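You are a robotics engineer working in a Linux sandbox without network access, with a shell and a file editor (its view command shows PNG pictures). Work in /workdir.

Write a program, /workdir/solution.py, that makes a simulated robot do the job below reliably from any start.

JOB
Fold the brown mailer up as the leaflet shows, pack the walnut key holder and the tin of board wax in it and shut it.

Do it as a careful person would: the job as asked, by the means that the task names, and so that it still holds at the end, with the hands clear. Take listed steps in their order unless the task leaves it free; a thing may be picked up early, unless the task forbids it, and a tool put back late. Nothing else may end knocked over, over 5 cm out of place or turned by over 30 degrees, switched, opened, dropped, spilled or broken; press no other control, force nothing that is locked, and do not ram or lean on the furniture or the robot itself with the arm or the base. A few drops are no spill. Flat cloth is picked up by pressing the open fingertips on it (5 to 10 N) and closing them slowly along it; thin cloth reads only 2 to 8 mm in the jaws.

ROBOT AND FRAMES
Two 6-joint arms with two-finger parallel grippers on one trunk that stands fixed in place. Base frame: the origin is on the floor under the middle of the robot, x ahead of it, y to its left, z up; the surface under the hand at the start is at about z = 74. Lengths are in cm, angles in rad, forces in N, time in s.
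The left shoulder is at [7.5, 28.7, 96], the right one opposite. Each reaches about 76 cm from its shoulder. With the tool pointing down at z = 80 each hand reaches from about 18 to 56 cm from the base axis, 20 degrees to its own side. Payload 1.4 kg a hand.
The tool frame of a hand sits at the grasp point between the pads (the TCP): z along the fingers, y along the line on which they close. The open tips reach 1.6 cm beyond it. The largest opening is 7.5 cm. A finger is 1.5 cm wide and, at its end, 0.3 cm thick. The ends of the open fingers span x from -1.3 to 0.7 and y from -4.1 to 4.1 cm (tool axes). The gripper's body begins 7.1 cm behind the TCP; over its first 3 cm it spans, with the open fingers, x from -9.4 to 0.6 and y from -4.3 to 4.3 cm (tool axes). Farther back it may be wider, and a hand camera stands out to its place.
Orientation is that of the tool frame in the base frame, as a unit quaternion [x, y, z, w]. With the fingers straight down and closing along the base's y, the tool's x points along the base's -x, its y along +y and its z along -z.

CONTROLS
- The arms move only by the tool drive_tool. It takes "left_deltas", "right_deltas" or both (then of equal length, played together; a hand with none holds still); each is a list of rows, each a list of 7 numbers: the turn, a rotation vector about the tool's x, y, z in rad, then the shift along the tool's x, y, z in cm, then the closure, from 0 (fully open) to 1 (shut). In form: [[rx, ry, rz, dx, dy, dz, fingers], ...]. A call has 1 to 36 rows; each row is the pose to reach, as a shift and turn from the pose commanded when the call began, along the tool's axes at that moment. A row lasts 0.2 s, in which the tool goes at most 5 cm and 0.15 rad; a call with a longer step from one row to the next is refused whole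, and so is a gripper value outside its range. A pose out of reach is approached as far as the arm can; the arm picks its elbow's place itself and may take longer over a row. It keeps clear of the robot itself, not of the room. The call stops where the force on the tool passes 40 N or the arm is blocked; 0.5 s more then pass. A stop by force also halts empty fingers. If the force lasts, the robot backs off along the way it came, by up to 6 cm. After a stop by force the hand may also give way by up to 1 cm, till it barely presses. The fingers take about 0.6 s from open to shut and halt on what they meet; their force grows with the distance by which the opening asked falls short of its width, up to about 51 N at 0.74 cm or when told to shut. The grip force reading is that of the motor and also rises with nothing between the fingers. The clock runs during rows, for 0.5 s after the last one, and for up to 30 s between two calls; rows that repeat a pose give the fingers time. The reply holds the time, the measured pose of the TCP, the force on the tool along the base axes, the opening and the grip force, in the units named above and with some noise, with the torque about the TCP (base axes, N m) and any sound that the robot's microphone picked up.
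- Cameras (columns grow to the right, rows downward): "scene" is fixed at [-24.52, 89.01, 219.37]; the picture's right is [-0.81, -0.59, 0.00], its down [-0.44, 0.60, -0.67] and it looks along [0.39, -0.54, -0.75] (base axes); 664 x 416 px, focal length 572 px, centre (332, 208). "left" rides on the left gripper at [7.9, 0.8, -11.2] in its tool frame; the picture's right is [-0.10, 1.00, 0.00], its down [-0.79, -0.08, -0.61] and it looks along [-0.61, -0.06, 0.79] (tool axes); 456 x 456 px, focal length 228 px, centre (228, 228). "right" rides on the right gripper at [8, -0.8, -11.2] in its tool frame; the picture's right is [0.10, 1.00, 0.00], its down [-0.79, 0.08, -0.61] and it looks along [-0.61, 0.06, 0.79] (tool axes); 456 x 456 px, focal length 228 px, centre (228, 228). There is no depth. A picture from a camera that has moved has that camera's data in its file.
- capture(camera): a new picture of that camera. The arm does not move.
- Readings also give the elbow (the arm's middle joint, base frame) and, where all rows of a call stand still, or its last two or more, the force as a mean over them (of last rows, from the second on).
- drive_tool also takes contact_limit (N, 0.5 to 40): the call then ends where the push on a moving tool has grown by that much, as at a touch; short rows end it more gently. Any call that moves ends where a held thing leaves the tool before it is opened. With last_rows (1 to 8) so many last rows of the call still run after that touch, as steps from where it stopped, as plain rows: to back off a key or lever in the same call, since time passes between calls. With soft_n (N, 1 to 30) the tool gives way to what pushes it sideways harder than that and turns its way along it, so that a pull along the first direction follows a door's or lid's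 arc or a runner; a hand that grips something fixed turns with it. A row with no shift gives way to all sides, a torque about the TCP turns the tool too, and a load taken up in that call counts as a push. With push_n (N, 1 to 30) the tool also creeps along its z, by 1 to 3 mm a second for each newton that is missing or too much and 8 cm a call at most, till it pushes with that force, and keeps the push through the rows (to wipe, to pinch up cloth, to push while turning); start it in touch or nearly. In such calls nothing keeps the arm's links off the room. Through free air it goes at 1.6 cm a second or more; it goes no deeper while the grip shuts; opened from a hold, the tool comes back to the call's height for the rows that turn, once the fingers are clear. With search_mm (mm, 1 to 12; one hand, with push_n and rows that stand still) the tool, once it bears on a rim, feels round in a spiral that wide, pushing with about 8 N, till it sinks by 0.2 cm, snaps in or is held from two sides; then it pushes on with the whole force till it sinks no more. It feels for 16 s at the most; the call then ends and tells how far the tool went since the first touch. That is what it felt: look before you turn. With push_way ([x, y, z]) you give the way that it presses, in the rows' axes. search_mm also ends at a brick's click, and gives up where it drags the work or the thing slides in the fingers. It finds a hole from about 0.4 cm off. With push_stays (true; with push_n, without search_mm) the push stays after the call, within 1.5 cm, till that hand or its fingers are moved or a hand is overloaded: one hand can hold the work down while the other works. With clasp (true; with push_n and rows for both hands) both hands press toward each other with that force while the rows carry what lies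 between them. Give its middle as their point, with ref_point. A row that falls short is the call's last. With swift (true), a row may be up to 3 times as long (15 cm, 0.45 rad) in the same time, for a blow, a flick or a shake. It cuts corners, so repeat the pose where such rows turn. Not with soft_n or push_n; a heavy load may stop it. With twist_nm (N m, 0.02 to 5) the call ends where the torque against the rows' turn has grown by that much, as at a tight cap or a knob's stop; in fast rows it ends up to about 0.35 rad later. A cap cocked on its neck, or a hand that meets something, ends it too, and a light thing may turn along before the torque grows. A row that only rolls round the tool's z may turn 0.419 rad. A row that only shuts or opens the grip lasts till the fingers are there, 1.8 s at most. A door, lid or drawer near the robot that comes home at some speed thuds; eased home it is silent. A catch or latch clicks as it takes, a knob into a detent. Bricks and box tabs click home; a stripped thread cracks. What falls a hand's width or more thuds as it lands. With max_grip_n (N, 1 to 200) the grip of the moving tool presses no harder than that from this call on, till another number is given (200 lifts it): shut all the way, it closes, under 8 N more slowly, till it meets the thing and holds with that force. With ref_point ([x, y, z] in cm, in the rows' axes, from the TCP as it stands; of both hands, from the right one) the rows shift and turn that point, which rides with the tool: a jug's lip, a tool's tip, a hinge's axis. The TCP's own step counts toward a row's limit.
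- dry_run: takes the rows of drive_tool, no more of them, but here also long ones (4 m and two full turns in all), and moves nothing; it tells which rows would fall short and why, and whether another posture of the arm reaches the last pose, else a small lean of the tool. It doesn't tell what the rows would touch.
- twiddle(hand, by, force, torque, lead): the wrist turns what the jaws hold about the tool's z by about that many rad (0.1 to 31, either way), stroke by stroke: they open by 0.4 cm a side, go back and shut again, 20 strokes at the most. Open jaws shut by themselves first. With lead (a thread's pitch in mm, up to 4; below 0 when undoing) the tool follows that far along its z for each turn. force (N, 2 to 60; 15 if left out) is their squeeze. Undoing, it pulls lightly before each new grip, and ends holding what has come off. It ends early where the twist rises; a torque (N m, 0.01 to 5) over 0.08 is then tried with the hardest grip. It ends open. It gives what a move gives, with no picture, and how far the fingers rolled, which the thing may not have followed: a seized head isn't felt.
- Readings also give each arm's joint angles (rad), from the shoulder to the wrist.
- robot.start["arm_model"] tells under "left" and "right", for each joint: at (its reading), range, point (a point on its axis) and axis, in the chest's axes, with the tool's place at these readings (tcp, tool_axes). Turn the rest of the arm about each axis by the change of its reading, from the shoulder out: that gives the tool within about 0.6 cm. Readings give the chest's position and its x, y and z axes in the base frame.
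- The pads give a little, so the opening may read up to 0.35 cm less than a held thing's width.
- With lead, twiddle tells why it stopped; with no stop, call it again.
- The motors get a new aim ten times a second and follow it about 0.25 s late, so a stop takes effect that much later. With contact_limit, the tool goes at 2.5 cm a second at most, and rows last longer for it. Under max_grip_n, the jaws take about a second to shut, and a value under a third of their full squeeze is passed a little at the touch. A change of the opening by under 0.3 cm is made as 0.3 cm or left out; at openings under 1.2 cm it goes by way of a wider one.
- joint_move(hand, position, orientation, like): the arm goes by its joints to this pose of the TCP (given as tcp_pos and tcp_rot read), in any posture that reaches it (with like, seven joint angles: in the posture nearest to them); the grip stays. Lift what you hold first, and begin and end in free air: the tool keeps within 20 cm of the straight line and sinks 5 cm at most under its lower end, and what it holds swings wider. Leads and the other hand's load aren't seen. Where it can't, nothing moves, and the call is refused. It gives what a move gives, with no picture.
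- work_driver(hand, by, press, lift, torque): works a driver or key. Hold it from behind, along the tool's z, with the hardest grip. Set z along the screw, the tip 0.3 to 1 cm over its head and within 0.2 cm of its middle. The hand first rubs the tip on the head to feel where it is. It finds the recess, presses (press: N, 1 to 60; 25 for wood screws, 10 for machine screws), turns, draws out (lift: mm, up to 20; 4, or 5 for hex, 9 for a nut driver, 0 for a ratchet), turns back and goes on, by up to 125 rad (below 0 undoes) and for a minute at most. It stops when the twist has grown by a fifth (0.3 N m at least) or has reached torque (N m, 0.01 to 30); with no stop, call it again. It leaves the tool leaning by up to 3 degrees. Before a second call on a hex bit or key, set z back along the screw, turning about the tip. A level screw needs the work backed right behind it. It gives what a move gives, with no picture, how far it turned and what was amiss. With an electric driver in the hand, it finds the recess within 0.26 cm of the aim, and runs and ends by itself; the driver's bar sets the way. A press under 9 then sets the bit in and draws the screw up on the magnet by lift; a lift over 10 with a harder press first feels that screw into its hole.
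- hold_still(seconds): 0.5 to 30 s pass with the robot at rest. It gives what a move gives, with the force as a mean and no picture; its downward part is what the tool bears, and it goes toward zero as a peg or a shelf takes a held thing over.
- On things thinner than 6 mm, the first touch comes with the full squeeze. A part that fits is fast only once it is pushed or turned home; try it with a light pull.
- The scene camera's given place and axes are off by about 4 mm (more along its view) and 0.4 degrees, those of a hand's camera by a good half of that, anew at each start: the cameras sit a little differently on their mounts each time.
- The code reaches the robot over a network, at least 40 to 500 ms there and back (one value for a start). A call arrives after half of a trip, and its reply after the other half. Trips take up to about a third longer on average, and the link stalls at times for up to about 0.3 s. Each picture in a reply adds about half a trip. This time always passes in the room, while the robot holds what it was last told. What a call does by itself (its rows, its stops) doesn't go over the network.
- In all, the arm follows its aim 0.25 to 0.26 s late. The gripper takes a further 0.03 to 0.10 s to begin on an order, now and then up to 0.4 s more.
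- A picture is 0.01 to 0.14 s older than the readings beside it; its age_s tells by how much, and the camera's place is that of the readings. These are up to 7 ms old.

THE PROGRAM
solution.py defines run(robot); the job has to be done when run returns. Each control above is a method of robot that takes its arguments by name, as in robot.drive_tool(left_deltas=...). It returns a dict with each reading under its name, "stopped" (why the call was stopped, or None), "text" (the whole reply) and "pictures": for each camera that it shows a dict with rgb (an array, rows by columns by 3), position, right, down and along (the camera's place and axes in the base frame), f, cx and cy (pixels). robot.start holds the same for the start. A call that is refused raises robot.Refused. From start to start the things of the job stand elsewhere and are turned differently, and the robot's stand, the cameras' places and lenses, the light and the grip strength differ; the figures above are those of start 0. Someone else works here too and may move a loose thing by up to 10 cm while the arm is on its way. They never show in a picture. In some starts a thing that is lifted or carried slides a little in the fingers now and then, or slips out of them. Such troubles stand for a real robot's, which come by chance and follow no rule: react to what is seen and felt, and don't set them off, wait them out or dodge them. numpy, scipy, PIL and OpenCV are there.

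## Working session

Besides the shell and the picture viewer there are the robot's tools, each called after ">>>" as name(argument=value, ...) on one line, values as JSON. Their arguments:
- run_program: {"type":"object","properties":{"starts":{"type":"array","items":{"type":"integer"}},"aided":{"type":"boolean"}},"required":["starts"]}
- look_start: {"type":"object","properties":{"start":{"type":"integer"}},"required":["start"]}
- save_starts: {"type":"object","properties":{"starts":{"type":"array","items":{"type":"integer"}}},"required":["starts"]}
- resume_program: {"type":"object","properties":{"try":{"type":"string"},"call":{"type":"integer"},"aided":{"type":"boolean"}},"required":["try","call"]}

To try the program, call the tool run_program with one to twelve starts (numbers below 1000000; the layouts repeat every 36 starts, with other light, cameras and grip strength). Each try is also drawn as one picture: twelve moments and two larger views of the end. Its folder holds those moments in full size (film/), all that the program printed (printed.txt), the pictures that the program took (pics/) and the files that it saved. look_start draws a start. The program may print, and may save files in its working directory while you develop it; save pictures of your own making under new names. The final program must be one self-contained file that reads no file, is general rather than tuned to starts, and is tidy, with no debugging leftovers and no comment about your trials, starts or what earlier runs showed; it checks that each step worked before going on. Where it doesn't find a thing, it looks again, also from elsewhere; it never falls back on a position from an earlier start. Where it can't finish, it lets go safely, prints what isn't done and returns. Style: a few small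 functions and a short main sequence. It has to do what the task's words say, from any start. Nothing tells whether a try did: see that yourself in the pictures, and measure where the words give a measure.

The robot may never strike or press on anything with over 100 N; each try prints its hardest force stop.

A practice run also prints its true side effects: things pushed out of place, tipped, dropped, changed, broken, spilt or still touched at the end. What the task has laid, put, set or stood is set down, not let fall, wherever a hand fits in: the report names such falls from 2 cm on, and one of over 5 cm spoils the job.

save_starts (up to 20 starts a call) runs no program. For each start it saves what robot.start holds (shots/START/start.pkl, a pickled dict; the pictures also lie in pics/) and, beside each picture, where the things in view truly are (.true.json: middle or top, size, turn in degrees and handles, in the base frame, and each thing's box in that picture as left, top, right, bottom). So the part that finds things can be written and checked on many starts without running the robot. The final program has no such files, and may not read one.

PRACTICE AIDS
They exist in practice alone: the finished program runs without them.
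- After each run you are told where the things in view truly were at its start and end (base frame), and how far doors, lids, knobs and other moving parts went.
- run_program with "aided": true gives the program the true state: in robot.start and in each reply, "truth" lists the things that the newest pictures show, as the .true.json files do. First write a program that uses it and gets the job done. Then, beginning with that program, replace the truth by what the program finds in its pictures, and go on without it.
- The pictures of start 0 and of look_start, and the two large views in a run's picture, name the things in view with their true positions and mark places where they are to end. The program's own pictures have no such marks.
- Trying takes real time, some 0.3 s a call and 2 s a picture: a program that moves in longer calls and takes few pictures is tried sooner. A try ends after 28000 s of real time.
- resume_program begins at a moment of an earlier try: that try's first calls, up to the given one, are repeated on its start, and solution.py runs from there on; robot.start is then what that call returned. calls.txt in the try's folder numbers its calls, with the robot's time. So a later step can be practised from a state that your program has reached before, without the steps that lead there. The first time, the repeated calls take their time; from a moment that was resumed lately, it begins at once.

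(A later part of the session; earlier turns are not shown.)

```bash
cd /workdir && cat src/g_fold.py
```

```text
def tipped(mailer, degrees):
    """The mailer with its floor raised about the front crease."""
    return mailer.moved(spin=turn(mailer.way(1, 0, 0), degrees), about=mailer.at(0, -5.9, 0))


def leaning(hand, spot):
    """A tool that points down at the spot, leaning toward its shoulder, with the camera on that side."""
    home = (hand.pivots[1] - spot) * (1, 1, 0)
    return axes(-UP - np.tan(np.radians(np.interp(np.linalg.norm(home), (42, 56), (23, 37)))) * unit(home), home)


def slide_blank(cell, goal):
    """Press both hands on the flat blank and slide it a stroke nearer to the goal."""
    mailer, middle = cell.mailer, vec(0, 5, 0.15)
    shift, spin = goal.at(*middle) - mailer.at(*middle), np.clip(wrapped(goal.yaw - mailer.yaw), -60, 60)
    across, press = bearing(90 - spin / 2), -6 * UP
    spots = {hand: mailer.at(*middle) - 10.5 * hand.side * across for hand in cell.hands.values()}
    cell.move({hand: [swing(hand, dict(at=spot + 7 * UP, tool=leaning(hand, spot)), 0), dict(at=spot + 1.5 * UP)] for hand, spot in spots.items()})
    cell.move({hand: [dict(at=spot, rows=3), dict(push=press, rows=2)] for hand, spot in spots.items()})
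    states = [mailer.moved(shift * min(2 * k, 1), turn(UP, spin * k ** 2), mailer.at(*middle)) for k in shares(12)]
    ways = {hand: [state.at(*mailer.axes.T @ (spot - mailer.place)) for state in states] for hand, spot in spots.items()}
    cell.move({hand: [dict(at=spot, tool=leaning(hand, spot), push=press, rows=2) for spot in way] for hand, way in ways.items()}, 5)
    cell.move({hand: [dict(at=hand.pose()[0], rows=2), dict(at=hand.pose()[0] + 7 * UP, gap=7.5)] for hand in spots})
    cell.mailer = states[-1]
    cell.look(1.5, 5)


def pinch_up_front(cell):
    """Press one finger on the front crease, pinch the wall's edge with the other and roll the wall off the table."""
    hand, mailer = cell.left, cell.mailer
    tool, crease = axes(mailer.way(0, 0.035, -1), mailer.way(-1, 0, 0)), mailer.way(-1, 0, 0)
    inner, press = np.sign(tool[:, 1] @ mailer.way(0, 1, 0)), -24 * UP
    cell.move({hand: [dict(at=mailer.at(-4, -5.7, 3), tool=tool, point=(0, inner * 3.5, 1.6), gap=7, rows=5)]}, max_grip_n=200)
    cell.look()
    cell.move({hand: [dict(at=mailer.at(-4, -5.7, 0.6))]}, 1)
    cell.settle(hand)
    cell.move({hand: [dict(at=mailer.at(-4, -5.7, 0.15)), dict(point=(0, inner * 2, 1.6), push=press, rows=5)]}, 0.5)
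    cell.move({hand: [dict(gap=0, at=hand.aimed()[0] + mailer.way(0, 0.25, 0), push=press, rows=2)]}, max_grip_n=16)
    cell.move({hand: [dict(point=(0, inner * (hand.width / 2 + 0.1), 1.6), push=press, rows=3), dict(tool=turn(crease, 6) @ tool, push=press)]}, 1)
    cell.move({hand: [dict(tool=turn(crease, 32) @ tool, push=press)]}, 1, max_grip_n=10)
    cell.move({hand: [dict(gap=7.5, rows=4), dict(at=hand.aimed()[0] + mailer.way(0, -3, 5))]}, max_grip_n=200)
    hand.trim = np.zeros(6)
    cell.mailer = mailer.bent('front', 10)
    cell.look(0.7, 2, creases={'front': 6})


def pin(cell, hand, u, v, azimuth, lean, gap):
    """Press both open fingertips on the floor, the hand leaning to its own side."""
    pose, force = dict(at=cell.mailer.at(u, v, 0.15), tool=slanted(cell.mailer, hand.side, azimuth, lean), point=(0.6, 0, 1.6)), 18
    cell.move({hand: [swing(hand, backed(pose, 11), gap), backed(pose, 1.5)]})
    cell.move({hand: [pose, dict(push=-force * UP, rows=5)]}, 0.7)


def unpin(cell, hand):
    at, tool = hand.aimed()
    cell.move({hand: [dict(rows=4), dict(at=at - 9 * tool[:, 2])]})


def scoop_front(cell):
    """Slide one finger under the edge of the front wall, raise the wall on it and close on it."""
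    hand, mailer = cell.left, cell.mailer
    tool = hold_pose(mailer.bent('front', 58), face_grip('front', -1, 0, 0, 118, -90))['tool']

    def under(angle, depth):
        """The lower finger lies this deep under the wall's edge."""
        wall = mailer.bent('front', angle)
        lift = wall.frame('front')[0] @ vec(0, 4, (11 + 0.35 * angle) / 6)
        return dict(at=wall.on('front', -3.5, -12.2, -0.15) + depth * mailer.bent('front', 58).frame('front')[0][:, 1], push=lift)

    lower = -np.sign(tool[2, 1])
    cell.move({hand: [dict(at=mailer.at(-3.5, -13.5, 1.5), tool=tool, point=(0.6, lower * 2, 1.6), gap=4)]})
    pin(cell, cell.right, 4, 0, -55, 31, 6.5)
    cell.look(creases={'front': 2})
    rest = mailer['front']
    depth = (6.3 * np.sin(np.radians(rest)) - 0.16) / np.sin(np.radians(58))
    start = under(rest, depth)['at']
    cell.move({hand: [dict(at=start + mailer.way(0, -1.5, 0.15))]}, 1)
    cell.settle(hand)
    cell.move({hand: [dict(at=start + mailer.way(0, -1, 0)), dict(at=start + mailer.way(0, 0.4, 0))]}, 0.4)
    cell.note('under', hand)
    cell.move({hand: [under(a, np.interp(a, (rest, 40, 58), (depth, depth + 0.3, 2.9))) for a in sweep(rest, 58, 5)]}, 0.7)
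    cell.mailer = mailer.bent('front', 55)
    cell.look(creases={'front': 8})
    cell.note('raised', hand)
    cell.move({hand: [dict(gap=0, point=(0.6, lower * 0.15, 1.6), push=hand.push, rows=5)]})
    shut(cell, hand, 'front')


def crease_front(cell):
    """Bend the held front wall far over, so that it stays up, and learn how much of a bend the card keeps."""
    hand, flat = cell.left, cell.mailer.laid()
    carry(cell, [flat.bent('front', a) for a in sweep(flat['front'], 145)], 7)
    cell.mailer = flat.bent('front', 138)
    cell.look(1, 3, 0.3, {'front': 6})
    bent, flat = cell.mailer['front'], cell.mailer.laid()
    cell.note('bent', hand)
    carry(cell, [flat.bent('front', a) for a in sweep(bent, rest_angle(cell, bent))])
    set_down(cell, cell.benched(-55, 3, cell.bench[1] - 2))
    let_go(cell, hand)
    stand_by(cell, hand)
    cell.look(1, 3, 0.1, {'front': 9})
    cell.keeps = np.clip(cell.mailer['front'] / (bent - FOLD_GIVES), 0.56, 0.78)


def fold_front(cell, hand):
    """Slide the blank to the working place, get hold of its front wall and crease that."""
    goal = cell.benched(-55, 4)
    for _ in range(6):
        if np.linalg.norm(cell.mailer.place - goal.place) < 2.5 and abs(wrapped(cell.mailer.yaw - goal.yaw)) < 7:
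            break
        slide_blank(cell, goal)
        cell.note('slid')
    stand_by(cell, cell.right)
    for _ in range(4):
        if cell.mailer['front'] < 8:
            pinch_up_front(cell)
            cell.note('pinch')
    if cell.mailer['front'] < 8:
        raise Stuck('the front wall stays flat')
    scoop_front(cell)
    unpin(cell, cell.right)
    stand_by(cell, cell.right)
    set_down(cell, cell.benched(-55, 4))
    cell.look(1, 3, 0.1, {'front': 4})
    note_hold(cell, hand, 'front')
    crease_front(cell)


def pitch(mailer):
    return np.degrees(np.arcsin(mailer.axes[2, 1]))


def take_back_ear(cell):
    """Hold the blank off the table by its front wall, and grip its left back ear."""
    ear, flat = ('back ear', -1), cell.mailer.laid()
    aloft = tipped(cell.benched(-48, 3, min(cell.bench[1] + 2, 14)).bent('front', flat['front'] - 40), 10).moved(4 * UP)
    carry(cell, [flat.moved(2 * UP)] + between(flat.moved(2 * UP), aloft))
    for _ in range(3):
        cell.look(0.5, 2, 0.5, {'back': 2}, {'front': 10})
        cell.note('lifted', cell.right)
        if abs(pitch(cell.mailer) - 11) < 4:
            break
        carry(cell, [tipped(cell.mailer, 11 - pitch(cell.mailer))])
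    _, spot, facing = face_grip(ear, -1, 12.8, 9.3, -143, 90)
    fork(cell, cell.left, (ear, spot - 0.9 * UP, turn((0, 1, 0), 25) @ facing), 4.5)
    cell.note('forked', cell.left)
    cell.mailer = cell.mailer.bent(ear, 25).hung('front', cell.mailer['front'] + 8)
    shut(cell, cell.left, ear, lift=0.3, creases={ear: 6, 'back': 4}, hung={'front': 7})
    cell.note('ear', cell.left)
    carry(cell, between(cell.mailer, tipped(cell.mailer.laid().bent('back', 0).bent('front', 65), 22)))
    let_go(cell, cell.right, back=4.5)
    stand_by(cell, cell.right)
    cell.mailer = cell.mailer.bent('front', flat['front'] - 15)
    cell.look(1, 3, 0.7, {'front': 6, 'back': 4, ear: 5})


def crease_back(cell, most):
    hand, ear, start = cell.left, ('back ear', -1), cell.mailer.laid()

    def state(angle):
        swung = start.moved(spin=turn(UP, np.interp(angle, (40, 130), (0, -74 - start.yaw))), about=start.at(-9.8, -5.9, 0))
        return tipped(swung, np.interp(angle, (0, 50, 90, 130), (22, 8, 5, 0))).bent('back', angle).bent(ear, np.interp(angle, (0, 40, 100, 160), (25, 20, 0, -33)))

    for part in ((0, 70), (70, most)):
        carry(cell, [state(a) for a in sweep(*part)], 5)
        cell.look(1, 3, 0.7, {'back': 7, 'lid': 2, ear: 6})
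        cell.note('back', hand)
    bent, flat = cell.mailer['back'], cell.mailer.laid()
    carry(cell, between(flat, tipped(cell.benched(-86), 2).bent('back', rest_angle(cell, bent)).bent(ear, -10)))
    let_go(cell, hand)
    stand_by(cell, hand)
    cell.look(1, 3, 0.2, {'back': 7, 'lid': 3, ear: 7, ('back ear', 1): 7, ('wing', -1): 5})


def fold_back(cell, hand):
    take(cell, cell.right, face_grip('front', 1, 3, -9.5, 122, -90))
    take_back_ear(cell)
    crease_back(cell, min(bend_for(cell, 89), 163))


def stand_front(cell, hand):
    pin(cell, cell.left, -6.5, 1.2, -4, 40, 0)
    push_over(cell, hand, 'front', 19, {0: (6, -10.5, -50, 24, -60)}, 91, others={('front ear', side): 18 for side in (1, -1)})


def turn_ears_in(cell, hand):
    hold_front(cell, cell.other(hand))
    bear_down(cell, cell.benched(-105 if hand is cell.right else -90))
    push_over(cell, hand, ('back ear', hand.side), 6, {0: (13.4, 8.9, 0, 55, 90), 60: (13.4, 8.4, 0, 55, 90), 100: (13.4, 7.9, -40, 55, 90), 140: (13.4, 7.4, -40, 55, 90)}, 79)
    if hand is cell.right:
        stand_by(cell, hand)
        bear_down(cell, cell.benched(-90))
    push_over(cell, hand, ('front ear', hand.side), 6, {0: (13.8, -8.6, -22, 45, 0), 90: (13.8, -8.2, -22, 45, 0), 148: (13.8, -7.8, 0, 45, 0)}, 79)


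def hold_front(cell, hand, heading=128):
    take(cell, hand, face_grip('front', hand.side, 5.5 - (heading - 128) / 9, -9.7, heading, -90))


def bear_down(cell, goal):
    """Slide the mailer to a place by its front wall, and press it on the table there."""
    carry(cell, between(cell.mailer, goal.bent('front', 88)), 1)
    carry(cell, [cell.mailer], 8)
    cell.look(1, 3, 0.1, {'front': 4})


def hold_back_ear(cell, hand):
    """Grip a back ear and press it on the floor, which stands the back wall upright."""
    take(cell, hand, face_grip(('back ear', hand.side), hand.side, 12.4, 8.7, -137, 90))
    carry(cell, between(cell.mailer, cell.mailer.laid().bent('back', 90).bent(('back ear', hand.side), 88)), 3)
    carry(cell, [cell.mailer.bent('back', 92)], 8)
    cell.look(0.5, 2, 0.1, {'front': 4, 'back': 5})


def rolled(mailer, side, outer, over):
    """With a side wall raised by one angle and its inner half bent over by another."""
    return mailer.bent(('outer', side), outer).bent(('top', side), over / 2).bent(('inner', side), over / 2)


def round_wall(state, side, pitch=None, gap=0.0, depth=4.2, height=None, lean=25, v=-1):
    """The step that sets the upper finger on a side's inner wall; the other is a gap below it, or on the outer wall."""
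    upper = state.on(('inner', side), side * (16.8 + depth), v, -CARD / 2)
    if height:
        across = upper - state.on(('outer', side), side * (9.82 + height), v, -CARD / 2)
        gap, across = np.linalg.norm(across), unit(across)
    else:
        across = state.way(-side * np.sin(np.radians(pitch)), 0, np.cos(np.radians(pitch)))
    back = state.way(0, 1, 0)
    tool = axes(side * np.cross(across, back) + np.tan(np.radians(lean)) * back, -back)
    return dict(at=upper - across * max(gap / 2, 0.3), tool=tool, point=TIP, gap=gap)


def raise_side(cell, hand, holder):
    side, flat = hand.side, cell.mailer.laid()
    tilted = flat.moved(spin=turn(flat.way(0, -side, 0), 10), about=flat.at(-9.8 * side, 0, 0)).bent(('outer', -side), flat['outer', -side] + 10 * (flat['outer', -side] < 45))
    under = dict(round_wall(flat, side, 28), at=flat.at(21 * side, -1, 1.6))
    cell.move({hand: [swing(hand, backed(dict(under, at=under['at'] + 1.5 * UP), 9), 0)]})
    carry(cell, between(flat, tilted), 4)
    cell.mailer = tilted.bent(('outer', side), -4)
    cell.look(0.5, 1.5, 0.5, {('outer', side): 3, ('outer', -side): 3})
    cell.note('tilted')
    cell.move({hand: [dict(under, at=under['at'] + flat.way(4 * side, 0, 0.5)), under, round_wall(rolled(flat, side, 20, 10), side, 28)]}, 1.5)
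    carry(cell, between(cell.mailer.bent(('outer', side), 0), flat), 8)
    cell.mailer = rolled(flat, side, 25, 12)
    cell.look(0.5, 1.5, 0.1, {('outer', side): 8, ('top', side): 4, ('inner', side): 4})
    cell.note('raised', hand)


def roll_side(cell, hand):
    """Stand a side wall up, roll its inner half over between the fingers and squeeze it till its tabs catch."""
    side, flat = hand.side, cell.mailer.laid()
    rising = [round_wall(rolled(flat, side, a, 0.55 * a), side, 27, np.interp(a, (35, 65), (0, 7.3))) for a in sweep(20, 80)]
    rolling = [dict(round_wall(rolled(flat, side, 90, a), side, depth=np.interp(a, (55, 90, 150), (3.7, 3.9, 4.8)), height=np.interp(a, (55, 90, 150), (2.2, 2, 1.6))),
                    push=-np.interp(a, (40, 90), (0, 4)) * UP) for a in sweep(45, 150)]
    low = [dict(round_wall(flat, side, 89), at=flat.at((10.05 - max(gap, 1) / 2) * side, -1, 1.6), gap=gap, rows=4) for gap in (3, 0)]
    cell.move({hand: [dict(step, rows=2) for step in rising + rolling] + low}, 1.5)
    cell.see('shut', hand)
    cell.move({hand: [dict(rows=4), dict(push=-16 * UP, rows=4), dict(push=-16 * UP, rows=3)]}, 1.5, max_grip_n=3)
    cell.see('pressed', hand)
    cell.move({hand: [dict(rows=4)]}, max_grip_n=200)
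    let_go(cell, hand, 4, 9)
    cell.mailer = rolled(cell.mailer, side, 90, 180)
    cell.look(0.5, 1.5, 0.1, {('outer', side): 4, ('top', side): 4, ('inner', side): 4})


def seat_side(cell, hand):
    """Press on the top of a rolled wall till its tabs are home."""
    pose = dict(round_wall(cell.mailer.laid(), hand.side, 36), at=cell.mailer.laid().at(8 * hand.side, -1, 6.3))
    cell.move({hand: [dict(at=hand.aimed()[0] + 3 * UP, gap=0), dict(pose, at=pose['at'] + 2 * UP)]})
    cell.move({hand: [dict(pose, push=-force * UP, rows=4) for force in (4, 12, 22, 22)]}, 1)
    cell.move({hand: [dict(rows=3), dict(at=pose['at'] + 6 * UP)]})


def hold_side(cell, hand):
    """Grip a finished side wall from above and press it on the table."""
    panel, spot, facing = face_grip(('outer', hand.side), hand.side, 13, -1, 155, 90)
    take(cell, hand, (panel, spot + WALL / 2 * UP, facing))
    carry(cell, [cell.mailer.laid()], 8)


def locked(mailer, side):
    return mailer['outer', side] > 78 and mailer['top', side] + mailer['inner', side] > 160


def fold_side(cell, hand):
    holder = cell.other(hand)
    second = locked(cell.mailer, holder.side)
    (hold_side if second else hold_back_ear)(cell, holder)
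    raise_side(cell, hand, holder)
    roll_side(cell, hand)
    seat_side(cell, hand)
    if second:
        stand_by(cell, hand)
        carry(cell, between(cell.mailer, cell.benched(-90, y=MIDDLE)), 1)
```

```bash
cd /workdir && cat src/h_pack.py src/i_lid.py src/j_job.py dev/dbg.py
```

```text
def upright(azimuth, lean):
    """A tool that points down, with its camera toward the azimuth and leaning that way."""
    return axes(-bearing(azimuth, 90 - lean), bearing(azimuth))


def overview(hand, x, y):
    """A step to a pose from which the hand's camera sees the table ahead of x, and y out to its own side."""
    return swing(hand, dict(at=vec(x, -hand.side * y, TABLE + 21), tool=upright(180 + 20 * hand.side, 14)), 7.5)


def find(cell, hand, item):
    for x, y in ((28, 32), (38, 44), (28, 52), (24, 22), (42, 24), (28, 40)):
        cell.move({hand: [overview(hand, x, y)]}, max_grip_n=200)
        if item.spotted(cell.picture(hand.name)) or item.spotted(cell.picture('scene')):
            return
    raise Stuck(f'the {item} is not to be seen')


def grasp_pose(hand, item):
    """The first grasp across an item that the hand reaches clear of the trunk, and how far it leans."""
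    azimuths = range(180, 320, 15) if item.round else (item.yaw, item.yaw + 180)
    for slack in (0.04, 0.25):
        for lean, azimuth in product(item.leans, azimuths):
            pose = dict(at=item.place + 0.6 * UP, tool=upright(azimuth, lean), point=(0, 0, 1.3))
            if all(hand.fits(pose['at'] + height * UP, pose['tool'], slack + height / 60) for height in (0, 5, 10)):
                return pose, lean
    raise Stuck(f'the {item} is out of reach')


def pick(cell, hand, item):
    """Look at an item from just above, grip it and lift it a little. The tool's point then lies under it."""
    if item.place is None:
        find(cell, hand, item)
    for _ in range(4):
        hover = grasp_pose(hand, item)[0]
        cell.move({hand: [swing(hand, dict(hover, at=hover['at'] + 10 * UP), 7.5), dict(at=hover['at'] + 6 * UP)]}, max_grip_n=200)
        cell.settle(hand, 1, 0.2)
        if not item.spotted(cell.picture(hand.name)):
            find(cell, hand, item)
            continue
        pose, lean = grasp_pose(hand, item)
        cell.told('seen', item)
        if np.linalg.norm(pose['at'] - hover['at']) < 3 and np.linalg.norm(rotvec(pose['tool'] @ hover['tool'].T)) < 0.4:
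            cell.move({hand: [dict(pose, at=pose['at'] + 2.5 * UP)]}, 1.5)
            cell.settle(hand, 1, 0.15)
            cell.move({hand: [pose]}, 0.7)
            cell.move({hand: [dict(gap=0, rows=6)]}, max_grip_n=25)
            at, tool = hand.pose()
            item.origin = item.place
            convey(cell, hand, item, [dict(point=hand.point - tool.T @ UP * (at[2] - TABLE), at=vec(*at[:2], TABLE + 2))], 1.5)
            return lean
    raise Stuck(f'the {item} is not found again')


def convey(cell, hand, item, steps, speed=3.0):
    """Move with an item in the fingers, and check that it is still there."""
    cell.move({hand: steps}, speed)
    hand.load = item if abs(hand.width - item.width) < 0.6 else None
    if not hand.load:
        item.place = None
        raise Stuck(f'the {item} is not in the {hand.name} hand')


def put(cell, hand, rest, shove=0.0):
    """Lower the hand's load till it stands, slide it on by the shove, and let go."""
    item = hand.load
    convey(cell, hand, item, [dict(at=rest), dict(push=-2 * UP, rows=2), dict(at=rest + shove, rows=3)], 1)
    (at, tool), hand.load, item.place = hand.aimed(), None, rest + shove
    cell.move({hand: [dict(gap=item.width + 1.2, rows=4), dict(at=at - 11 * tool[:, 2])]}, 1.5, max_grip_n=200)
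    hand.trim = np.zeros(6)


def in_the_way(cell, item):
    """Whether an item lies where the blank sweeps as it is slid and folded."""
    goal = cell.bench + (6, 2)
    middles = vec(goal, (cell.bench[0], MIDDLE), (goal + cell.mailer.at(0, 5, 0)[:2]) / 2)
    return item.origin is None and np.linalg.norm(item.place[:2] - middles, axis=1).min() < 28 + item.size[0] / 2


def park(cell, hand):
    """Move the hand's item out to its side."""
    item = cell.wares[hand]
    if item.place is None:
        return find(cell, hand, item)
    lean = pick(cell, hand, item)
    spot = cell.table.nearest_free(vec(max(cell.table.edge + 8, 35 + (lean - item.leans[0]) / 3), MIDDLE - 40 if item.round else cell.bench[1] + 40), 2 + item.size[0] / 2)
    convey(cell, hand, item, [dict(at=spot + 2.5 * UP, tool=upright(180 + 40 * item.round, lean))])
    cell.settle(hand, 1, 0.2)
    put(cell, hand, spot)
    item.yaw = 0


def pack(cell, hand):
    """Set the key holder along the back wall, or the tin before it, clear of where the tuck and the wings come down."""
    item = cell.wares[hand]
    if item.place is not None and grasp_pose(hand, item)[1] != item.leans[0]:
        park(cell, hand)
    lean, mailer = pick(cell, hand, item), cell.mailer
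    v, shove = (-2.5, 0.9) if item.round else (3.0, 0)
    tool = upright(mailer.yaw - 90, lean) if item.round else turn(mailer.way(1, 0, 0), 17) @ upright(mailer.yaw + 180, lean)
    convey(cell, hand, item, [dict(at=mailer.at(22 * hand.side, -4, 3.5), tool=upright(180 + 30 * hand.side, lean))])
    cell.look()
    convey(cell, hand, item, [dict(at=cell.mailer.at(20 * hand.side, -5, 9.5)), dict(at=cell.mailer.at(10 * hand.side, -6, 9.5), tool=tool), dict(at=cell.mailer.at(0, -3, 9.5))])
    cell.look()
    rest = cell.mailer.at(0, v, CARD / 2 + abs(tool[2, 1]) * item.width / 2)
    convey(cell, hand, item, [dict(at=rest + cell.mailer.way(0, -v / 6, 6.5))], 1.5)
    cell.settle(hand, 1, 0.15)
    put(cell, hand, rest, cell.mailer.way(0, shove, 0))
    item.packed = True
def fold_wing(cell, hand):
    """Push a wing round with one finger while the other goes behind the lid, and squeeze the two together."""
    holder = cell.other(hand)
    take(cell, holder, face_grip('lid', holder.side, 4.5, 21.8, -130, 90))
    carry(cell, between(cell.mailer, cell.benched(-90 - 20 * hand.side, y=2).bent('lid', 0).bent('tuck', 0)), 0)
    carry(cell, [cell.mailer], 4)
    cell.look(1, 3, 0.2, {'lid': 4})
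    cell.note('clamped', holder)
    side, wing, start = hand.side, ('wing', hand.side), cell.mailer

    def step(angle):
        azimuth, state = np.interp(angle, (90, 180), (38, 0)), start.bent(wing, angle)
        touch, gap = state.on(wing, 12.7 * side, 19.2, -CARD / 2), np.interp(angle, (30, 90, 180), (3, 6, 0.6))
        if angle >= 90:
            gap = 8.3 * np.cos(np.radians(angle / 2))
        across = state.way(*bearing(azimuth - 90) * (side, 1, 1))
        return dict(at=touch - across * gap / 2, tool=slanted(state, side, azimuth, 50), point=TIP, gap=gap, rows=2)

    approach(cell, hand, step(-30), 3, 6)
    cell.move({hand: [step(a) for a in sweep(-30, 90)]}, 1.5)
    cell.see('90', hand)
    cell.move({hand: [step(a) for a in sweep(90, 175)] + [dict(gap=0, rows=3)]}, 1.5)
    cell.see('shut', hand)
    cell.move({hand: [step(a) for a in sweep(175, 90, 20)] + [dict(gap=7.5, rows=2), backed(dict(step(90), gap=7.5), 9)]}, 1.5)
    cell.mailer = start.bent(wing, rest_angle(cell, 168))
    stand_by(cell, hand)
    let_go(cell, holder, back=10)


def fold_tuck(cell, hand, most=112):
    """Grip the tuck and bend it, with the lid leaning back so that the hand needn't go low."""
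    hold_front(cell, cell.right, 140)
    bear_down(cell, cell.benched(-85, y=MIDDLE))
    take(cell, hand, face_grip('tuck', hand.side, 1.5, 26, -130, 90))
    start, rest = cell.mailer, rest_angle(cell, most)
    bent = start.bent('tuck', most).bent('lid', -17)
    carry(cell, between(start, bent))
    cell.see('bent', hand)
    carry(cell, between(bent, start.bent('tuck', rest).bent('lid', 0)))
    let_go(cell, hand)
    stand_by(cell, hand)
    bear_down(cell, cell.benched(-102, y=9))


def round_tuck(state, side, panel, pitch, gap):
    """The step that sets one finger on the tuck or on the lid, the other lying a gap away across their crease."""
    across, out = state.way(0, np.cos(np.radians(pitch)), np.sin(np.radians(pitch))), state.way(side, 0, 0)
    at = state.on('tuck', side, 26.6, -0.3) + across * gap / 2 if panel == 'tuck' else state.on('lid', side, 21.2, -CARD / 2) - across * gap / 2
    return dict(at=at, tool=axes(side * np.cross(across, out) - 0.47 * out, out), point=TIP, gap=gap, rows=2)


def lower_lid(cell, hand):
    """Press down on the tuck till the lid is half shut, with the wings going in."""
    start = cell.mailer
    states = [start.bent('tuck', start['tuck'] - 15)] + [start.bent('tuck', start['tuck'] + 10).bent('lid', a) for a in sweep(start['lid'] - 8, 50)]
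    steps = [round_tuck(state, hand.side, 'tuck', np.interp(state['lid'], (0, 50), (8, 0)), 7.5) for state in states]
    cell.move({hand: [swing(hand, backed(steps[0], 4), 7.5)] + steps}, 1.5, max_grip_n=200)
    cell.mailer = states[-1]
    cell.look(1, 3, creases={'lid': 8, 'tuck': 8})


def stop_behind(cell, hand):
    """Set the shut fingers against the back wall, so that the box can't slide away."""
    pose = dict(at=cell.mailer.at(4.5 * hand.side, 6.7, 3.5), tool=slanted(cell.mailer, hand.side, 8, 42), point=TIP)
    approach(cell, hand, dict(pose, at=pose['at'] + cell.mailer.way(0, 1.5, 0)), 0, 10)
    cell.move({hand: [pose]}, 1)


def tuck_in(cell, hand):
    """Bend the tuck in behind the front wall, and bring the lid down after it."""
    side, stop = hand.side, cell.other(hand)

    def bending(lid, tuck):
        step = round_tuck(cell.mailer.bent('lid', lid).bent('tuck', tuck), side, 'tuck', max(lid + tuck / 2 - 90, 0), np.interp(tuck, (65, 115), (5.2, 3.5)))
        return dict(step, push=cell.mailer.way(0, np.interp(tuck, (70, 110), (0, 3)), 0))

    cell.move({hand: [bending(np.interp(a, (65, 115), (50, 55)), a) for a in sweep(cell.mailer['tuck'] - 5, 120, 7)], stop: [dict(push=cell.mailer.way(0, -2, 0), rows=12)]}, 1.5)
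    cell.mailer = cell.mailer.bent('lid', 55).bent('tuck', 105)
    cell.look(1, 5, creases={'lid': 7, 'tuck': 15})
    cell.note('pinched', hand)
    cell.move({hand: [bending(a, 120) for a in sweep(55, 73, 5)]}, 1.5)
    cell.see('in', hand, ('left', 'right'))
    start, behind = cell.mailer, stop.aimed()[0] + cell.mailer.way(0, 2, 0)
    cell.move({hand: [dict(round_tuck(start.bent('lid', 76), side, 'lid', 27, 4.8), push=-2 * UP, rows=6)],
               stop: [dict(rows=6), dict(at=behind), dict(at=behind + start.way(10 * stop.side, 0, 7))]}, 1.5)
    stand_by(cell, stop)
    cell.mailer = start.bent('lid', 76).bent('tuck', 100)
    cell.look(1, 3, creases={'lid': 5})
    cell.note('held', hand)
    cell.move({hand: [dict(round_tuck(cell.mailer.bent('lid', a), side, 'lid', 22, 5.2), push=-2 * UP) for a in sweep(76, 90, 5)]}, 1.5)
    cell.move({hand: [dict(push=-force * UP, rows=4) for force in (5, 10)]})
    cell.move({hand: [dict(rows=3), dict(at=hand.aimed()[0] + 1.5 * UP, rows=5), dict(at=hand.aimed()[0] + 8 * UP)]})
    cell.mailer = cell.mailer.bent('lid', 90).bent('tuck', 90)


def shut_lid(cell, hand):
    lower_lid(cell, hand)
    cell.note('lowered', hand)
    stop_behind(cell, cell.other(hand))
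    tuck_in(cell, hand)
def survey(cell):
    """Find the blank, learn the arms' errors from several views of it, and choose a working place with room."""
    cell.move({hand: [overview(hand, 28, 28)] for hand in cell.hands.values()})
    views = [cell.picture(camera) for camera in (*cell.hands, 'scene')]
    for view in views[:2]:
        cell.find_fingertips(view)
    cell.search(views)
    cell.note('found')
    middle = np.clip(cell.mailer.at(0, 3, 0)[1], -4, 12)
    for x, y, z, yaw, lean in ((36, 20, 94, 0, 20), (35, 14, 86, 50, 25), (39, 16, 88, -45, 30), (30, 18, 84, 0, 10)):
        cell.move({hand: [dict(at=vec(x, middle - hand.side * y, z), tool=turn((0, -1, 0), lean) @ turn((hand.side, 0, 0), 0.6 * lean) @ upright(180 + hand.side * yaw, 0))]
                   for hand in cell.hands.values()})
        views += cell.look(0.1, 0.3, 0.02)
        for view in views[-2:]:
            if view.camera != 'scene':
                cell.find_fingertips(view)
    for view in views:
        view.eye, view.axes, _ = view.locate()
    cell.table = TableMap(views, cell.mailer)
    x = max(40, cell.table.edge + 10.5)
    cell.bench = vec(x, next((y for y in range(8, 18, 2) if cell.table.room_at(x + 7, y - 8) > 21), 18))
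    for item in cell.wares.values():
        any(map(item.spotted, views))


def withdraw(cell, doubts):
    """Set down and let go of whatever is held, draw both hands back and see how the mailer lies."""
    for hand in cell.hands.values():
        with suppress(Stuck):
            if hand.load:
                put(cell, hand, hand.load.origin)
            elif hand.hold:
                carry(cell, between(cell.mailer, cell.mailer.laid()))
    for hand in cell.hands.values():
        at = hand.pose(TIP)[0]
        with suppress(Stuck):
            if hand.hold or at[2] < TABLE + 10 or np.linalg.norm(at - cell.mailer.at(0, 3, 12)) < 15:
                let_go(cell, hand, hand.width + 3 if hand.hold else hand.gap)
    stand_by(cell, *cell.hands.values())
    cell.mailer = cell.mailer.laid()
    cell.look(1.5, 5, 0.1, doubts)


def steps_left(cell):
    """The steps that the mailer still calls for, in their order: the function, its hand and the creases that it bends."""
    mailer, loose = cell.mailer, [hand for hand in cell.hands.values() if not locked(cell.mailer, hand.side)]
    if len(loose) == 2:
        if mailer['front'] < 8:
            yield from ((park, hand, []) for hand, item in cell.wares.items() if item.place is None or in_the_way(cell, item))
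        if mailer['front'] < 55:
            yield fold_front, cell.left, ['front']
        if mailer['back'] < 68:
            yield fold_back, cell.left, ['back', ('back ear', -1), 'front']
        if mailer['front'] < 84:
            yield stand_front, cell.right, ['front']
    for hand in loose:
        ears = [('back ear', hand.side), ('front ear', hand.side)]
        if min(mailer[ear] for ear in ears) < 66:
            yield turn_ears_in, hand, ears
    yield from ((fold_side, hand, [('outer', hand.side)]) for hand in loose)
    yield from ((pack, hand, []) for hand, item in cell.wares.items() if not item.packed)
    if mailer['lid'] < 85:
        yield from ((fold_wing, hand, [('wing', hand.side), 'lid']) for hand in (cell.right, cell.left) if mailer['wing', hand.side] < 82)
        if mailer['tuck'] < 35:
            yield fold_tuck, cell.left, ['tuck', 'lid']
        yield shut_lid, cell.left, ['lid', 'tuck']


def attempt(cell, step, hand, creases):
    """Try a step. Whatever comes of it, end with the hands clear and the mailer seen."""
    doubt = 7
    try:
        step(cell, hand)
    except (Stuck, cell.robot.Refused) as trouble:
        doubt = 30
        cell.told(trouble)
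    for _ in range(3):
        with suppress(Stuck, cell.robot.Refused):
            return withdraw(cell, dict.fromkeys(creases, doubt))
        doubt = 30
    raise Stuck('the mailer is lost from sight')


def work(cell):
    tries = Counter()
    while step := next(steps_left(cell), None):
        tries[step[:2]] += 1
        if tries[step[:2]] > 4:
            raise Stuck(f'{step[0].__name__.replace("_", " ")} fails')
        attempt(cell, *step)
import pickle
np.set_printoptions(precision=2, suppress=True, linewidth=200)
DOWN=axes([0,0,-1],[-1,0,0])
class Log:
    def __init__(s,robot): s.r=robot; s.start=robot.start; s.Refused=robot.Refused; s.L=[('start',{},robot.start)]; s.T={}; s.n=0; s.take(robot.start)
    def take(s,r):
        for t in r.get('truth',[]): s.T[t['name']]=t
    def __getattr__(s,n):
        def f(**k):
            r=getattr(s.r,n)(**k); s.n+=1; r['n']=s.n; s.L.append((n,k,r))
            if n=='capture': s.take(r)
            else: [print('   SOUND',s.n,l[:150]) for l in r['text'].split('\n') if re.search('sound|hear|click|thud',l.lower())]
            return r
        return f
    def note(s,*a): s.L.append(('note',a,None))
    def save(s): pickle.dump(s.L,open('log.pkl','wb')); pickle.dump(CK,open('ck.pkl','wb')); pickle.dump(FITS,open('fits.pkl','wb'))
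def tname(n):
    if n=='floor': return 'brown mailer'
    if isinstance(n,str): return 'brown mailer '+dict(front='front wall',back='back wall',lid='lid',tuck='tuck flap')[n]
    return 'brown mailer '+('right ' if n[1]>0 else 'left ')+{'outer':'outer wall','top':'wall top','inner':'inner wall','wing':'lid wing'}.get(n[0],n[0])
def short(n): return n if isinstance(n,str) else ('R' if n[1]>0 else 'L')+''.join(w[0] for w in n[0].split())
def true_angles(T): return np.array([0]+[T.get(tname(n),{}).get('now',0) for n in NAMES[1:]])
def true_mailer(T):
    t=T['brown mailer']; m=Mailer(*t['centre'][:2],t['yaw']); m.angles=true_angles(T); return m
def angs(a): return ' '.join(f'{short(n)}={x:.0f}' for n,x in zip(NAMES,a) if abs(x)>1)
def yaw_of(m): return np.degrees(np.arctan2(m.axes[1,0],m.axes[0,0]))
def note(c,tag,h=None):
    m=c.mailer; T=c.robot.T; t=T.get('brown mailer',dict(centre=[0,0,74],yaw=0,tilt=0)); ta=true_angles(T)
    s=f"[{c.robot.n}] {tag}: {(m.place-[0,0,74]).round(1)} {m.yaw:.0f} t{np.degrees(np.arccos(m.axes[2,2].clip(-1,1))):.0f} true {(np.array(t['centre'])-[0,0,74]).round(1)} {t['yaw']:.0f} t{t['tilt']} q{getattr(c,'verdict',vec(0,0)).astype(int)} "
    s+=' '.join(f'{short(n)}={x:.0f}/{y:.0f}' for n,x,y in zip(NAMES,m.angles,ta) if abs(x-y)>4 or abs(y)>15)
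    if h: s+=f" | tip {(m.axes.T@(h.pose(TIP)[0]-m.place)).round(1)} F {(m.axes.T@h.force()).round(0)} w {h.width}"
    print(s)
Cell.note=note
SEE=False
def see(c,tag,h,cams=None):
    if 'DRY' in globals() or not SEE: return
    for n in cams or [h.name]: c.picture(n)
    T=c.robot.T; a=true_angles(T); m=c.mailer.laid(); t=T['brown mailer']
    print(f"[{c.robot.n}] {tag}",' '.join(f'{short(n)}={y:.0f}' for n,y in zip(NAMES,a) if abs(y)>3 and (isinstance(n,str) or n[1]==h.side)),'w',h.width,'tip',(m.axes.T@(h.pose(TIP)[0]-m.place)).round(1),'F',(m.axes.T@h.force()).round(0),t['centre'],t['yaw'])
Cell.see=see
def told(c,what,item=None):
    if item: print('  ',what,item,item.place[:2].round(1),round(item.yaw),[(t['centre'],t['yaw']) for n,t in c.robot.T.items() if item.name in n])
    else:
        import traceback; print(f'[{c.robot.n}] TROUBLE',str(what)[:150],[f'{f.name}:{f.lineno}' for f in traceback.extract_tb(what.__traceback__)][1:])
Cell.told=told
CK={}; FITS=[]; RESUME=None
def freeze(o): return {k:v for k,v in vars(o).items()}
def ck(c,name):
    d={k:v for k,v in vars(c).items() if k not in('robot','hands','left','right','mailer','wares','table')}
    CK[name]=(c.robot.n,pickle.dumps(dict(cell=d,mailer=c.mailer and freeze(c.mailer),left=freeze(c.left),right=freeze(c.right),T={n:{k:v for k,v in t.items() if k in('centre','yaw','tilt','now')} for n,t in c.robot.T.items()},
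        wares=[{k:v for k,v in vars(it).items() if k!='coloured'} for it in c.wares.values()],table=(c.table.edge,c.table.room[::10,::10].clip(0,40).astype(np.uint8)))))
def thaw(cls,d): o=cls.__new__(cls); vars(o).update(d); return o
_fit=Cell.fit
def _logfit(c,views,*a,**k):
    before=copy.copy(c.mailer); r=_fit(c,views,*a,**k)
    FITS.append(dict(n=c.robot.n,before=freeze(before),after=freeze(c.mailer),views=[(v.n,v.camera,v.eye,v.axes) for v in views],T=dict(c.robot.T),r=r)); return r
Cell.fit=_logfit
_pic=Cell.picture
def _logpic(c,cam): v=_pic(c,cam); v.n=c.robot.n; return v
Cell.picture=_logpic
_attempt=attempt; UNTIL=None
class Enough(Exception): pass
def attempt(c,step,hand,creases):
    name=step.__name__+'_'+hand.name[0]
    if UNTIL and name.startswith(UNTIL): raise Enough
    _attempt(c,step,hand,creases); c.note('== '+name)
    while name in CK: name+='+'
    ck(c,name)
def run(robot):
    robot=Log(robot)
    try:
        if RESUME:
            import base64,zlib; name,robot.n,d=pickle.loads(zlib.decompress(base64.b85decode(RESUME))); d=pickle.loads(d)
            c=thaw(Cell,d['cell']); c.robot=robot; robot.T=d['T']; c.mailer=thaw(Mailer,d['mailer']); c.left,c.right=thaw(Hand,d['left']),thaw(Hand,d['right']); c.hands=dict(left=c.left,right=c.right)
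            c.wares=dict(zip(c.hands.values(),wares())); [vars(it).update(v) for it,v in zip(c.wares.values(),d['wares'])]
            c.table=thaw(TableMap,dict(edge=d['table'][0],room=cv2.resize(d['table'][1].astype(np.float32),TOP_VIEW.shape[1::-1])))
        else:
            c=Cell(robot); survey(c); c.note('== survey'); print('edge',round(c.table.edge,1),'bench',c.bench); [it.place is None or c.told('at',it) for it in c.wares.values()]; ck(c,'survey')
        work(c); print('DONE')
    except Enough: pass
    except Stuck as e:
        c.told(e)
        if 'DRY' not in globals(): [c.picture(n) for n in('left','right','scene')]; c.note('end')
    finally: robot.save()
```

```bash
cd /workdir && ./mk.sh exp/g1.py && wc solution.py && cat dev/rs.py dev/pv.py dev/fv.py dev/pr.sh dev/d.sh dev/all.sh
```

```text
 1633 10197 85107 solution.py
# append a checkpoint to solution.py: rs.py RUN NAME
import sys,glob,pickle,zlib,base64
d=sorted(glob.glob(f'/workdir/runs/{sys.argv[1]}*'))[-1]; n,s=pickle.load(open(d+'/ck.pkl','rb'))[sys.argv[2]]
open('/workdir/solution.py','a').write(f'\nRESUME={base64.b85encode(zlib.compress(pickle.dumps((sys.argv[2],n,s))))!r}\n'); print('resume',d.split('/')[-1],'call',n)
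# raw pictures by call number: pv.py RUN n n n ... [s=scale] [c=cols]
exec(open('/workdir/dev/ld.py').read())
P={r['n']:(k['camera'],r) for n,k,r in load(sys.argv[1])[1:] if n=='capture'}; o=dict(s=1,c=3); ims=[]; ns=[]
for a in sys.argv[2:]:
    if '=' in a: o[a[0]]=float(a[2:])
    elif '-' in a: lo,hi=map(int,a.split('-')); ns+=[n for n in range(lo,hi+1) if n in P]
    else: ns.append(int(a))
for n in ns:
    cam,r=P[n]; im=(255*(r['pictures'][cam]['rgb'][:,:,::-1]/255.)**.8).astype(np.uint8)
    if cam=='scene': im=im[:,104:560]
    im=cv2.resize(im,None,fx=o['s'],fy=o['s'],interpolation=cv2.INTER_AREA); cv2.putText(im,f'{n} {cam}',(3,14),0,.5,(0,255,255),1); ims.append(im)
sheet(ims,int(o['c']))
# overlays of logged fits: fv.py RUN lo hi [scale cols]  (call numbers)
exec(open('/workdir/dev/ld.py').read())
d=sorted(glob.glob(f'/workdir/runs/{sys.argv[1]}*'))[-1]; lo,hi=map(int,sys.argv[2:4]); sc=float(sys.argv[4]) if sys.argv[4:] else .75
P={r['n']:r for n,k,r in load(sys.argv[1])[1:] if n=='capture'}; ims=[]
for f in pickle.load(open(d+'/fits.pkl','rb')):
    if lo<=f['n']<=hi:
        for n,cam,eye,ax in f['views']:
            v=View(P[n]['pictures'][cam]); v.eye,v.axes=eye,ax; v.rgb=255*(P[n]['pictures'][cam]['rgb']/255.)**.8
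            im=draw(thaw(Mailer,f['after']),v,max(sc,1)) if 'raw' not in sys.argv else cv2.resize(v.rgb[:,:,::-1].astype(np.uint8),None,fx=max(sc,1),fy=max(sc,1),interpolation=cv2.INTER_CUBIC)
            if sc<1: im=cv2.resize(im,None,fx=sc,fy=sc,interpolation=cv2.INTER_AREA)
            cv2.putText(im,f'{n} {cam}',(3,14),0,.5,(0,255,255),1); ims.append(im)
print(len(ims)); sheet(ims[:16],int(sys.argv[5]) if sys.argv[5:] else 4)
#!/bin/bash
# head of the newest printed.txt, compact
sed -e 's/ t0 true.* t0 q/ q/' $(ls -d /workdir/runs/* | tail -1)/printed.txt | grep -v '== ' | head -${1:-14} | cut -c1-190
#!/bin/bash
cd /workdir; python3 dev/dry.py ${1:-9} | grep -v '^   !! . card[^,]*$' | cut -c1-200 | sed 's/\(== [a-z_]*\).*/\1/' | tr '\n' '~' | sed 's/~==/ ==/g' | tr '~' '\n'
#!/bin/bash
cd /workdir; for b in "$@"; do echo $b; done | xargs -P2 -I{} sh -c 'python3 dev/dry.py {} > /tmp/d_{}.txt 2>&1'
for b in "$@"; do echo "$b $(grep '^edge' /tmp/d_$b.txt) $(grep -o '== park_.' /tmp/d_$b.txt | cut -c9 | tr -d '\n') | $(grep '!!' /tmp/d_$b.txt | python3 -c "
import sys,re
W={}
for l in sys.stdin:
    st='/'.join(re.findall(r' (\w+):\d+',l)[:2])
    for k,v in re.findall(r'(arms|. body|. stand|. table) (-?[\d.]+)',l): W[st+':'+k]=min(W.get(st+':'+k,9),float(v))
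print(', '.join(f'{k} {v}' for k,v in W.items() if v<(.7 if 'stand' in k[-6:] else -.35)))")"; grep 'TROUBLE\|Error' /tmp/d_$b.txt | head -1 | cut -c1-190; done
```

>>> run_program(starts=[4], aided=true)

```text
start 4: the program ran to its end; ended at 348 s after 169 calls; force stops 2, the hardest at 40 N; side effects: none; picture: runs/066_start4/film.png
truly, at the start (base frame, cm): brown mailer middle [39.7, 12.4, 74.1], turned -84.0 degrees; walnut key holder middle [53.1, 37.9, 74.9], turned -33.0 degrees; brown mailer inside top [40.1, 12.4, 74.3], turned -84.0 degrees; tin of board wax middle [27.1, -22.9, 74.9], turned -139.0 degrees; brown mailer right front ear middle [32.2, -0.6, 74.1], turned to -0.0 degrees (shut 90.0, open 0.0); brown mailer right wall top middle [41.5, -4.0, 74.1], turned to 0.0 degrees (shut 90.0, open 0.0); brown mailer right outer wall middle [41.1, -0.5, 74.1], turned to -0.0 degrees (shut 90.0, open 0.0); brown mailer right inner wall middle [41.9, -7.4, 74.1], turned to 0.0 degrees (shut 90.0, open 0.0); brown mailer front wall middle [30.7, 11.4, 74.1], turned to 0.0 degrees (shut 90.0, open 0.0); brown mailer right back ear middle [49.9, 1.3, 74.1], turned to 0.0 degrees (shut 90.0, open 0.0); brown mailer left inner wall middle [37.4, 32.2, 74.1], turned to 0.0 degrees (shut 90.0, open 0.0); brown mailer left front ear middle [29.5, 23.4, 74.1], turned to -0.0 degrees (shut 90.0, open 0.0); brown mailer back wall middle [48.7, 13.4, 74.1], turned to -0.0 degrees (shut 90.0, open 0.0); brown mailer left wall top middle [37.8, 28.8, 74.1], turned to 0.0 degrees (shut 90.0, open 0.0); brown mailer left outer wall middle [38.2, 25.3, 74.1], turned to -0.0 degrees (shut 90.0, open 0.0); brown mailer right lid wing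 middle [58.8, 3.4, 74.1], turned to 0.0 degrees (shut 90.0, open 0.0)
truly, at the end (base frame, cm): brown mailer middle [41.9, 6.1, 74.2], turned -68.0 degrees; walnut key holder middle [35.0, 48.3, 74.9], turned 1.0 degrees; brown mailer inside top [42.2, 6.2, 74.3], turned -68.0 degrees; tin of board wax middle [27.1, -22.9, 74.9], turned -139.0 degrees; brown mailer right front ear middle [38.1, -8.5, 74.5], turned to -0.5 degrees (shut 90.0, open 0.0); brown mailer left inner wall middle [34.5, 24.6, 74.2], turned to 0.1 degrees (shut 90.0, open 0.0); brown mailer left wall top middle [35.8, 21.4, 74.2], turned to 0.3 degrees (shut 90.0, open 0.0); brown mailer left outer wall middle [37.1, 18.2, 74.2], turned to 0.0 degrees (shut 90.0, open 0.0); brown mailer left back ear middle [45.7, 20.6, 74.2], turned to -0.3 degrees (shut 90.0, open 0.0); brown mailer right wall top middle [48.0, -9.2, 74.3], turned to 0.1 degrees (shut 90.0, open 0.0); brown mailer left front ear middle [29.1, 14.1, 74.6], turned to -0.0 degrees (shut 90.0, open 0.0); brown mailer right outer wall middle [46.7, -6.0, 74.2], turned to 0.6 degrees (shut 90.0, open 0.0); brown mailer right inner wall middle [49.2, -12.4, 74.3], turned to 0.5 degrees (shut 90.0, open 0.0); brown mailer front wall middle [33.5, 2.8, 74.6], turned to 7.9 degrees (shut 90.0, open 0.0); brown mailer left lid wing middle [54.5, 23.0, 74.2], turned to 0.1 degrees (shut 90.0, open 0.0); brown mailer back wall middle [50.3, 9.4, 74.2], turned to -0.6 degrees (shut 90.0, open 0.0)
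truly, parts that move: brown mailer right front ear turns from 90 (shut) to 0 (open) degrees: -0 at the start, -0.5 to -0 on the way, -0.5 at the end; brown mailer right wall top turns from 90 (shut) to 0 (open) degrees: 0 at the start, 0 to 0.1 on the way, 0.1 at the end; brown mailer right outer wall turns from 90 (shut) to 0 (open) degrees: -0 at the start, -0.8 to 0.9 on the way, 0.6 at the end; brown mailer right inner wall turns from 90 (shut) to 0 (open) degrees: 0 at the start, 0 to 0.5 on the way, 0.5 at the end; brown mailer front wall turns from 90 (shut) to 0 (open) degrees: 0 at the start, 0 to 32.5 on the way, 7.9 at the end; brown mailer right back ear turns from 90 (shut) to 0 (open) degrees: 0 at the start, 0 to 0.6 on the way, 0.5 at the end; brown mailer left inner wall turns from 90 (shut) to 0 (open) degrees: 0 at the start, 0 to 0.1 on the way, 0.1 at the end; brown mailer left front ear turns from 90 (shut) to 0 (open) degrees: -0 at the start, -0 to -0 on the way, -0 at the end
81   9] 
[43] slid: [43.  10.2  0.2] -66 t0 true [43.4 10.4  0.2] -66 t0 q[394  37] 
[49] slid: [43.  10.1  0.2] -65 t0 true [43.5 10.3  0.2] -65 t0 q[398  47] 
[55] slid: [43.1 10.   0.2] -64 t0 true [43.5 10.2  0.2] -64 t0 q[400  51] 
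[61] slid: [43.1 10.   0.2] -64 t0 true [43.5 10.2  0.2] -64 t0 q[402  55] 
[67] slid: [43.1  9.9  0.2] -64 t0 true [43.5 10.2  0.2] -64 t0 q[401  51] 
[81] pinch: [42.9  9.8  0.2] -64 t0 true [43.4 10.1  0.2] -64 t0 q[373  12] 
[89] under: [42.9 10.2  0.2] -64 t0 true [43.4 10.1  0.1] -64 t0 q[309  64]  | tip [ -3.1 -10.9   1.1] F [  9.  12. -22.] w 4.0
[90] TROUBLE left hand out of reach, approached as far as the arm can: row 4 (row 4: the arm would meet the other arm; short by 0.6 cm and 0.0 rad) ['fold_front:1076', 'scoop_front:1037', 'move:643']
[99] == fold_front_l: [45.   0.9  0.3] -120 t1 true [46.   1.6  0.2] -119 t0 q[536  25] front=7/12
[100] TROUBLE stopped in row 12 (right hand): the force on the tool passed its limit at 40 N (the readings are from after the stop); the commanded pose is now the m ['fold_front:1067', 'slide_blank:974', 'move:643']
[105] == fold_front_l: [45.3  1.5  0.6] -119 t1 true [46.   1.6  0.2] -119 t0 q[562  17] 
[112] slid: [46.4 10.2  0.2] -85 t0 true [47.  10.5  0.2] -84 t0 q[652  42] 
[118] slid: [44.5  9.7  0.2] -69 t0 true [45.1  9.9  0.2] -69 t0 q[387   8] 
[124] slid: [44.4  9.6  0.2] -68 t0 true [45.   9.8  0.2] -68 t0 q[386  24] 
[130] slid: [44.3  9.4  0.2] -66 t0 true [44.8  9.7  0.1] -66 t0 q[398  35] 
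[136] slid: [44.2  9.4  0.2] -65 t0 true [44.7  9.6  0.2] -65 t0 q[404  35] 
[142] slid: [44.1  9.4  0.2] -64 t0 true [44.6  9.6  0.2] -64 t0 q[400  41] 
[152] under: [44.2  9.6  0.3] -64 t0 true [44.6  9.6  0.1] -64 t0 q[332  59]  | tip [-2.8 -9.8  1.4] F [ 3.  4. -6.] w 4.0
[153] TROUBLE left hand out of reach, approached as far as the arm can: row 2 (row 2: the arm would meet the other arm; short by 0.4 cm and 0.017 rad) ['fold_front:1076', 'scoop_front:1037', 'move:643']
[158] == fold_front_l: [40.8  5.3 -0.1] -68 t1 true [41.9  6.   0.2] -67 t0 q[651   7] 
[161] TROUBLE stopped in row 4 (right hand): the force on the tool passed its limit at 40 N (the readings are from after the stop); the commanded pose is now the me ['fold_front:1067', 'slide_blank:978', 'move:643']
[166] == fold_front_l: [41.   5.9  0.2] -68 t1 true [41.9  6.1  0.2] -68 t0 q[648  16] 
[166] TROUBLE fold front fails ['work:1548']
[169] end: [41.   5.9  0.2] -68 t1 true [41.9  6.1  0.2] -68 t0 q[648  16]
```

```bash
cd /workdir && head -16 runs/066_start4/printed.txt | cut -c1-200; python3 dev/pv.py 066_start4 85-99 s=0.8 c=4
```

```text
[4] found: [39.4 12.2  0.2] -84 t0 true [39.7 12.4  0.1] -84 t0 q[972   3] 
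[16] == survey: [39.3 12.2  0.2] -84 t0 true [39.7 12.4  0.1] -84 t0 q[507   9] 
edge 14.6 bench [40.  8.]
   at key holder [53.9 37.9] 147 [([53.1, 37.9, 74.9], -33.0)]
   at tin [ 25.5 -24.7] 180 [([27.1, -22.9, 74.9], -139.0)]
   seen key holder [53.2 37.5] 146 [([53.1, 37.9, 74.9], -33.0)]
[31] == park_l: [39.1 12.1  0.2] -84 t0 true [39.7 12.4  0.1] -84 t0 q[678   8] 
[37] slid: [42.7 10.5  0.2] -69 t0 true [43.1 10.7  0.2] -69 t0 q[381   9] 
[43] slid: [43.  10.2  0.2] -66 t0 true [43.4 10.4  0.2] -66 t0 q[394  37] 
[49] slid: [43.  10.1  0.2] -65 t0 true [43.5 10.3  0.2] -65 t0 q[398  47] 
[55] slid: [43.1 10.   0.2] -64 t0 true [43.5 10.2  0.2] -64 t0 q[400  51] 
[61] slid: [43.1 10.   0.2] -64 t0 true [43.5 10.2  0.2] -64 t0 q[402  55] 
[67] slid: [43.1  9.9  0.2] -64 t0 true [43.5 10.2  0.2] -64 t0 q[401  51] 
[81] pinch: [42.9  9.8  0.2] -64 t0 true [43.4 10.1  0.2] -64 t0 q[373  12] 
[89] under: [42.9 10.2  0.2] -64 t0 true [43.4 10.1  0.1] -64 t0 q[309  64]  | tip [ -3.1 -10.9   1.1] F [  9.  12. -22.] w 4.0
[90] TROUBLE left hand out of reach, approached as far as the arm can: row 4 (row 4: the arm would meet the other arm; short by 0.6 cm and 0.0 rad) ['fold_front:1076', 'scoop_front:1037', 'move:643']
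```

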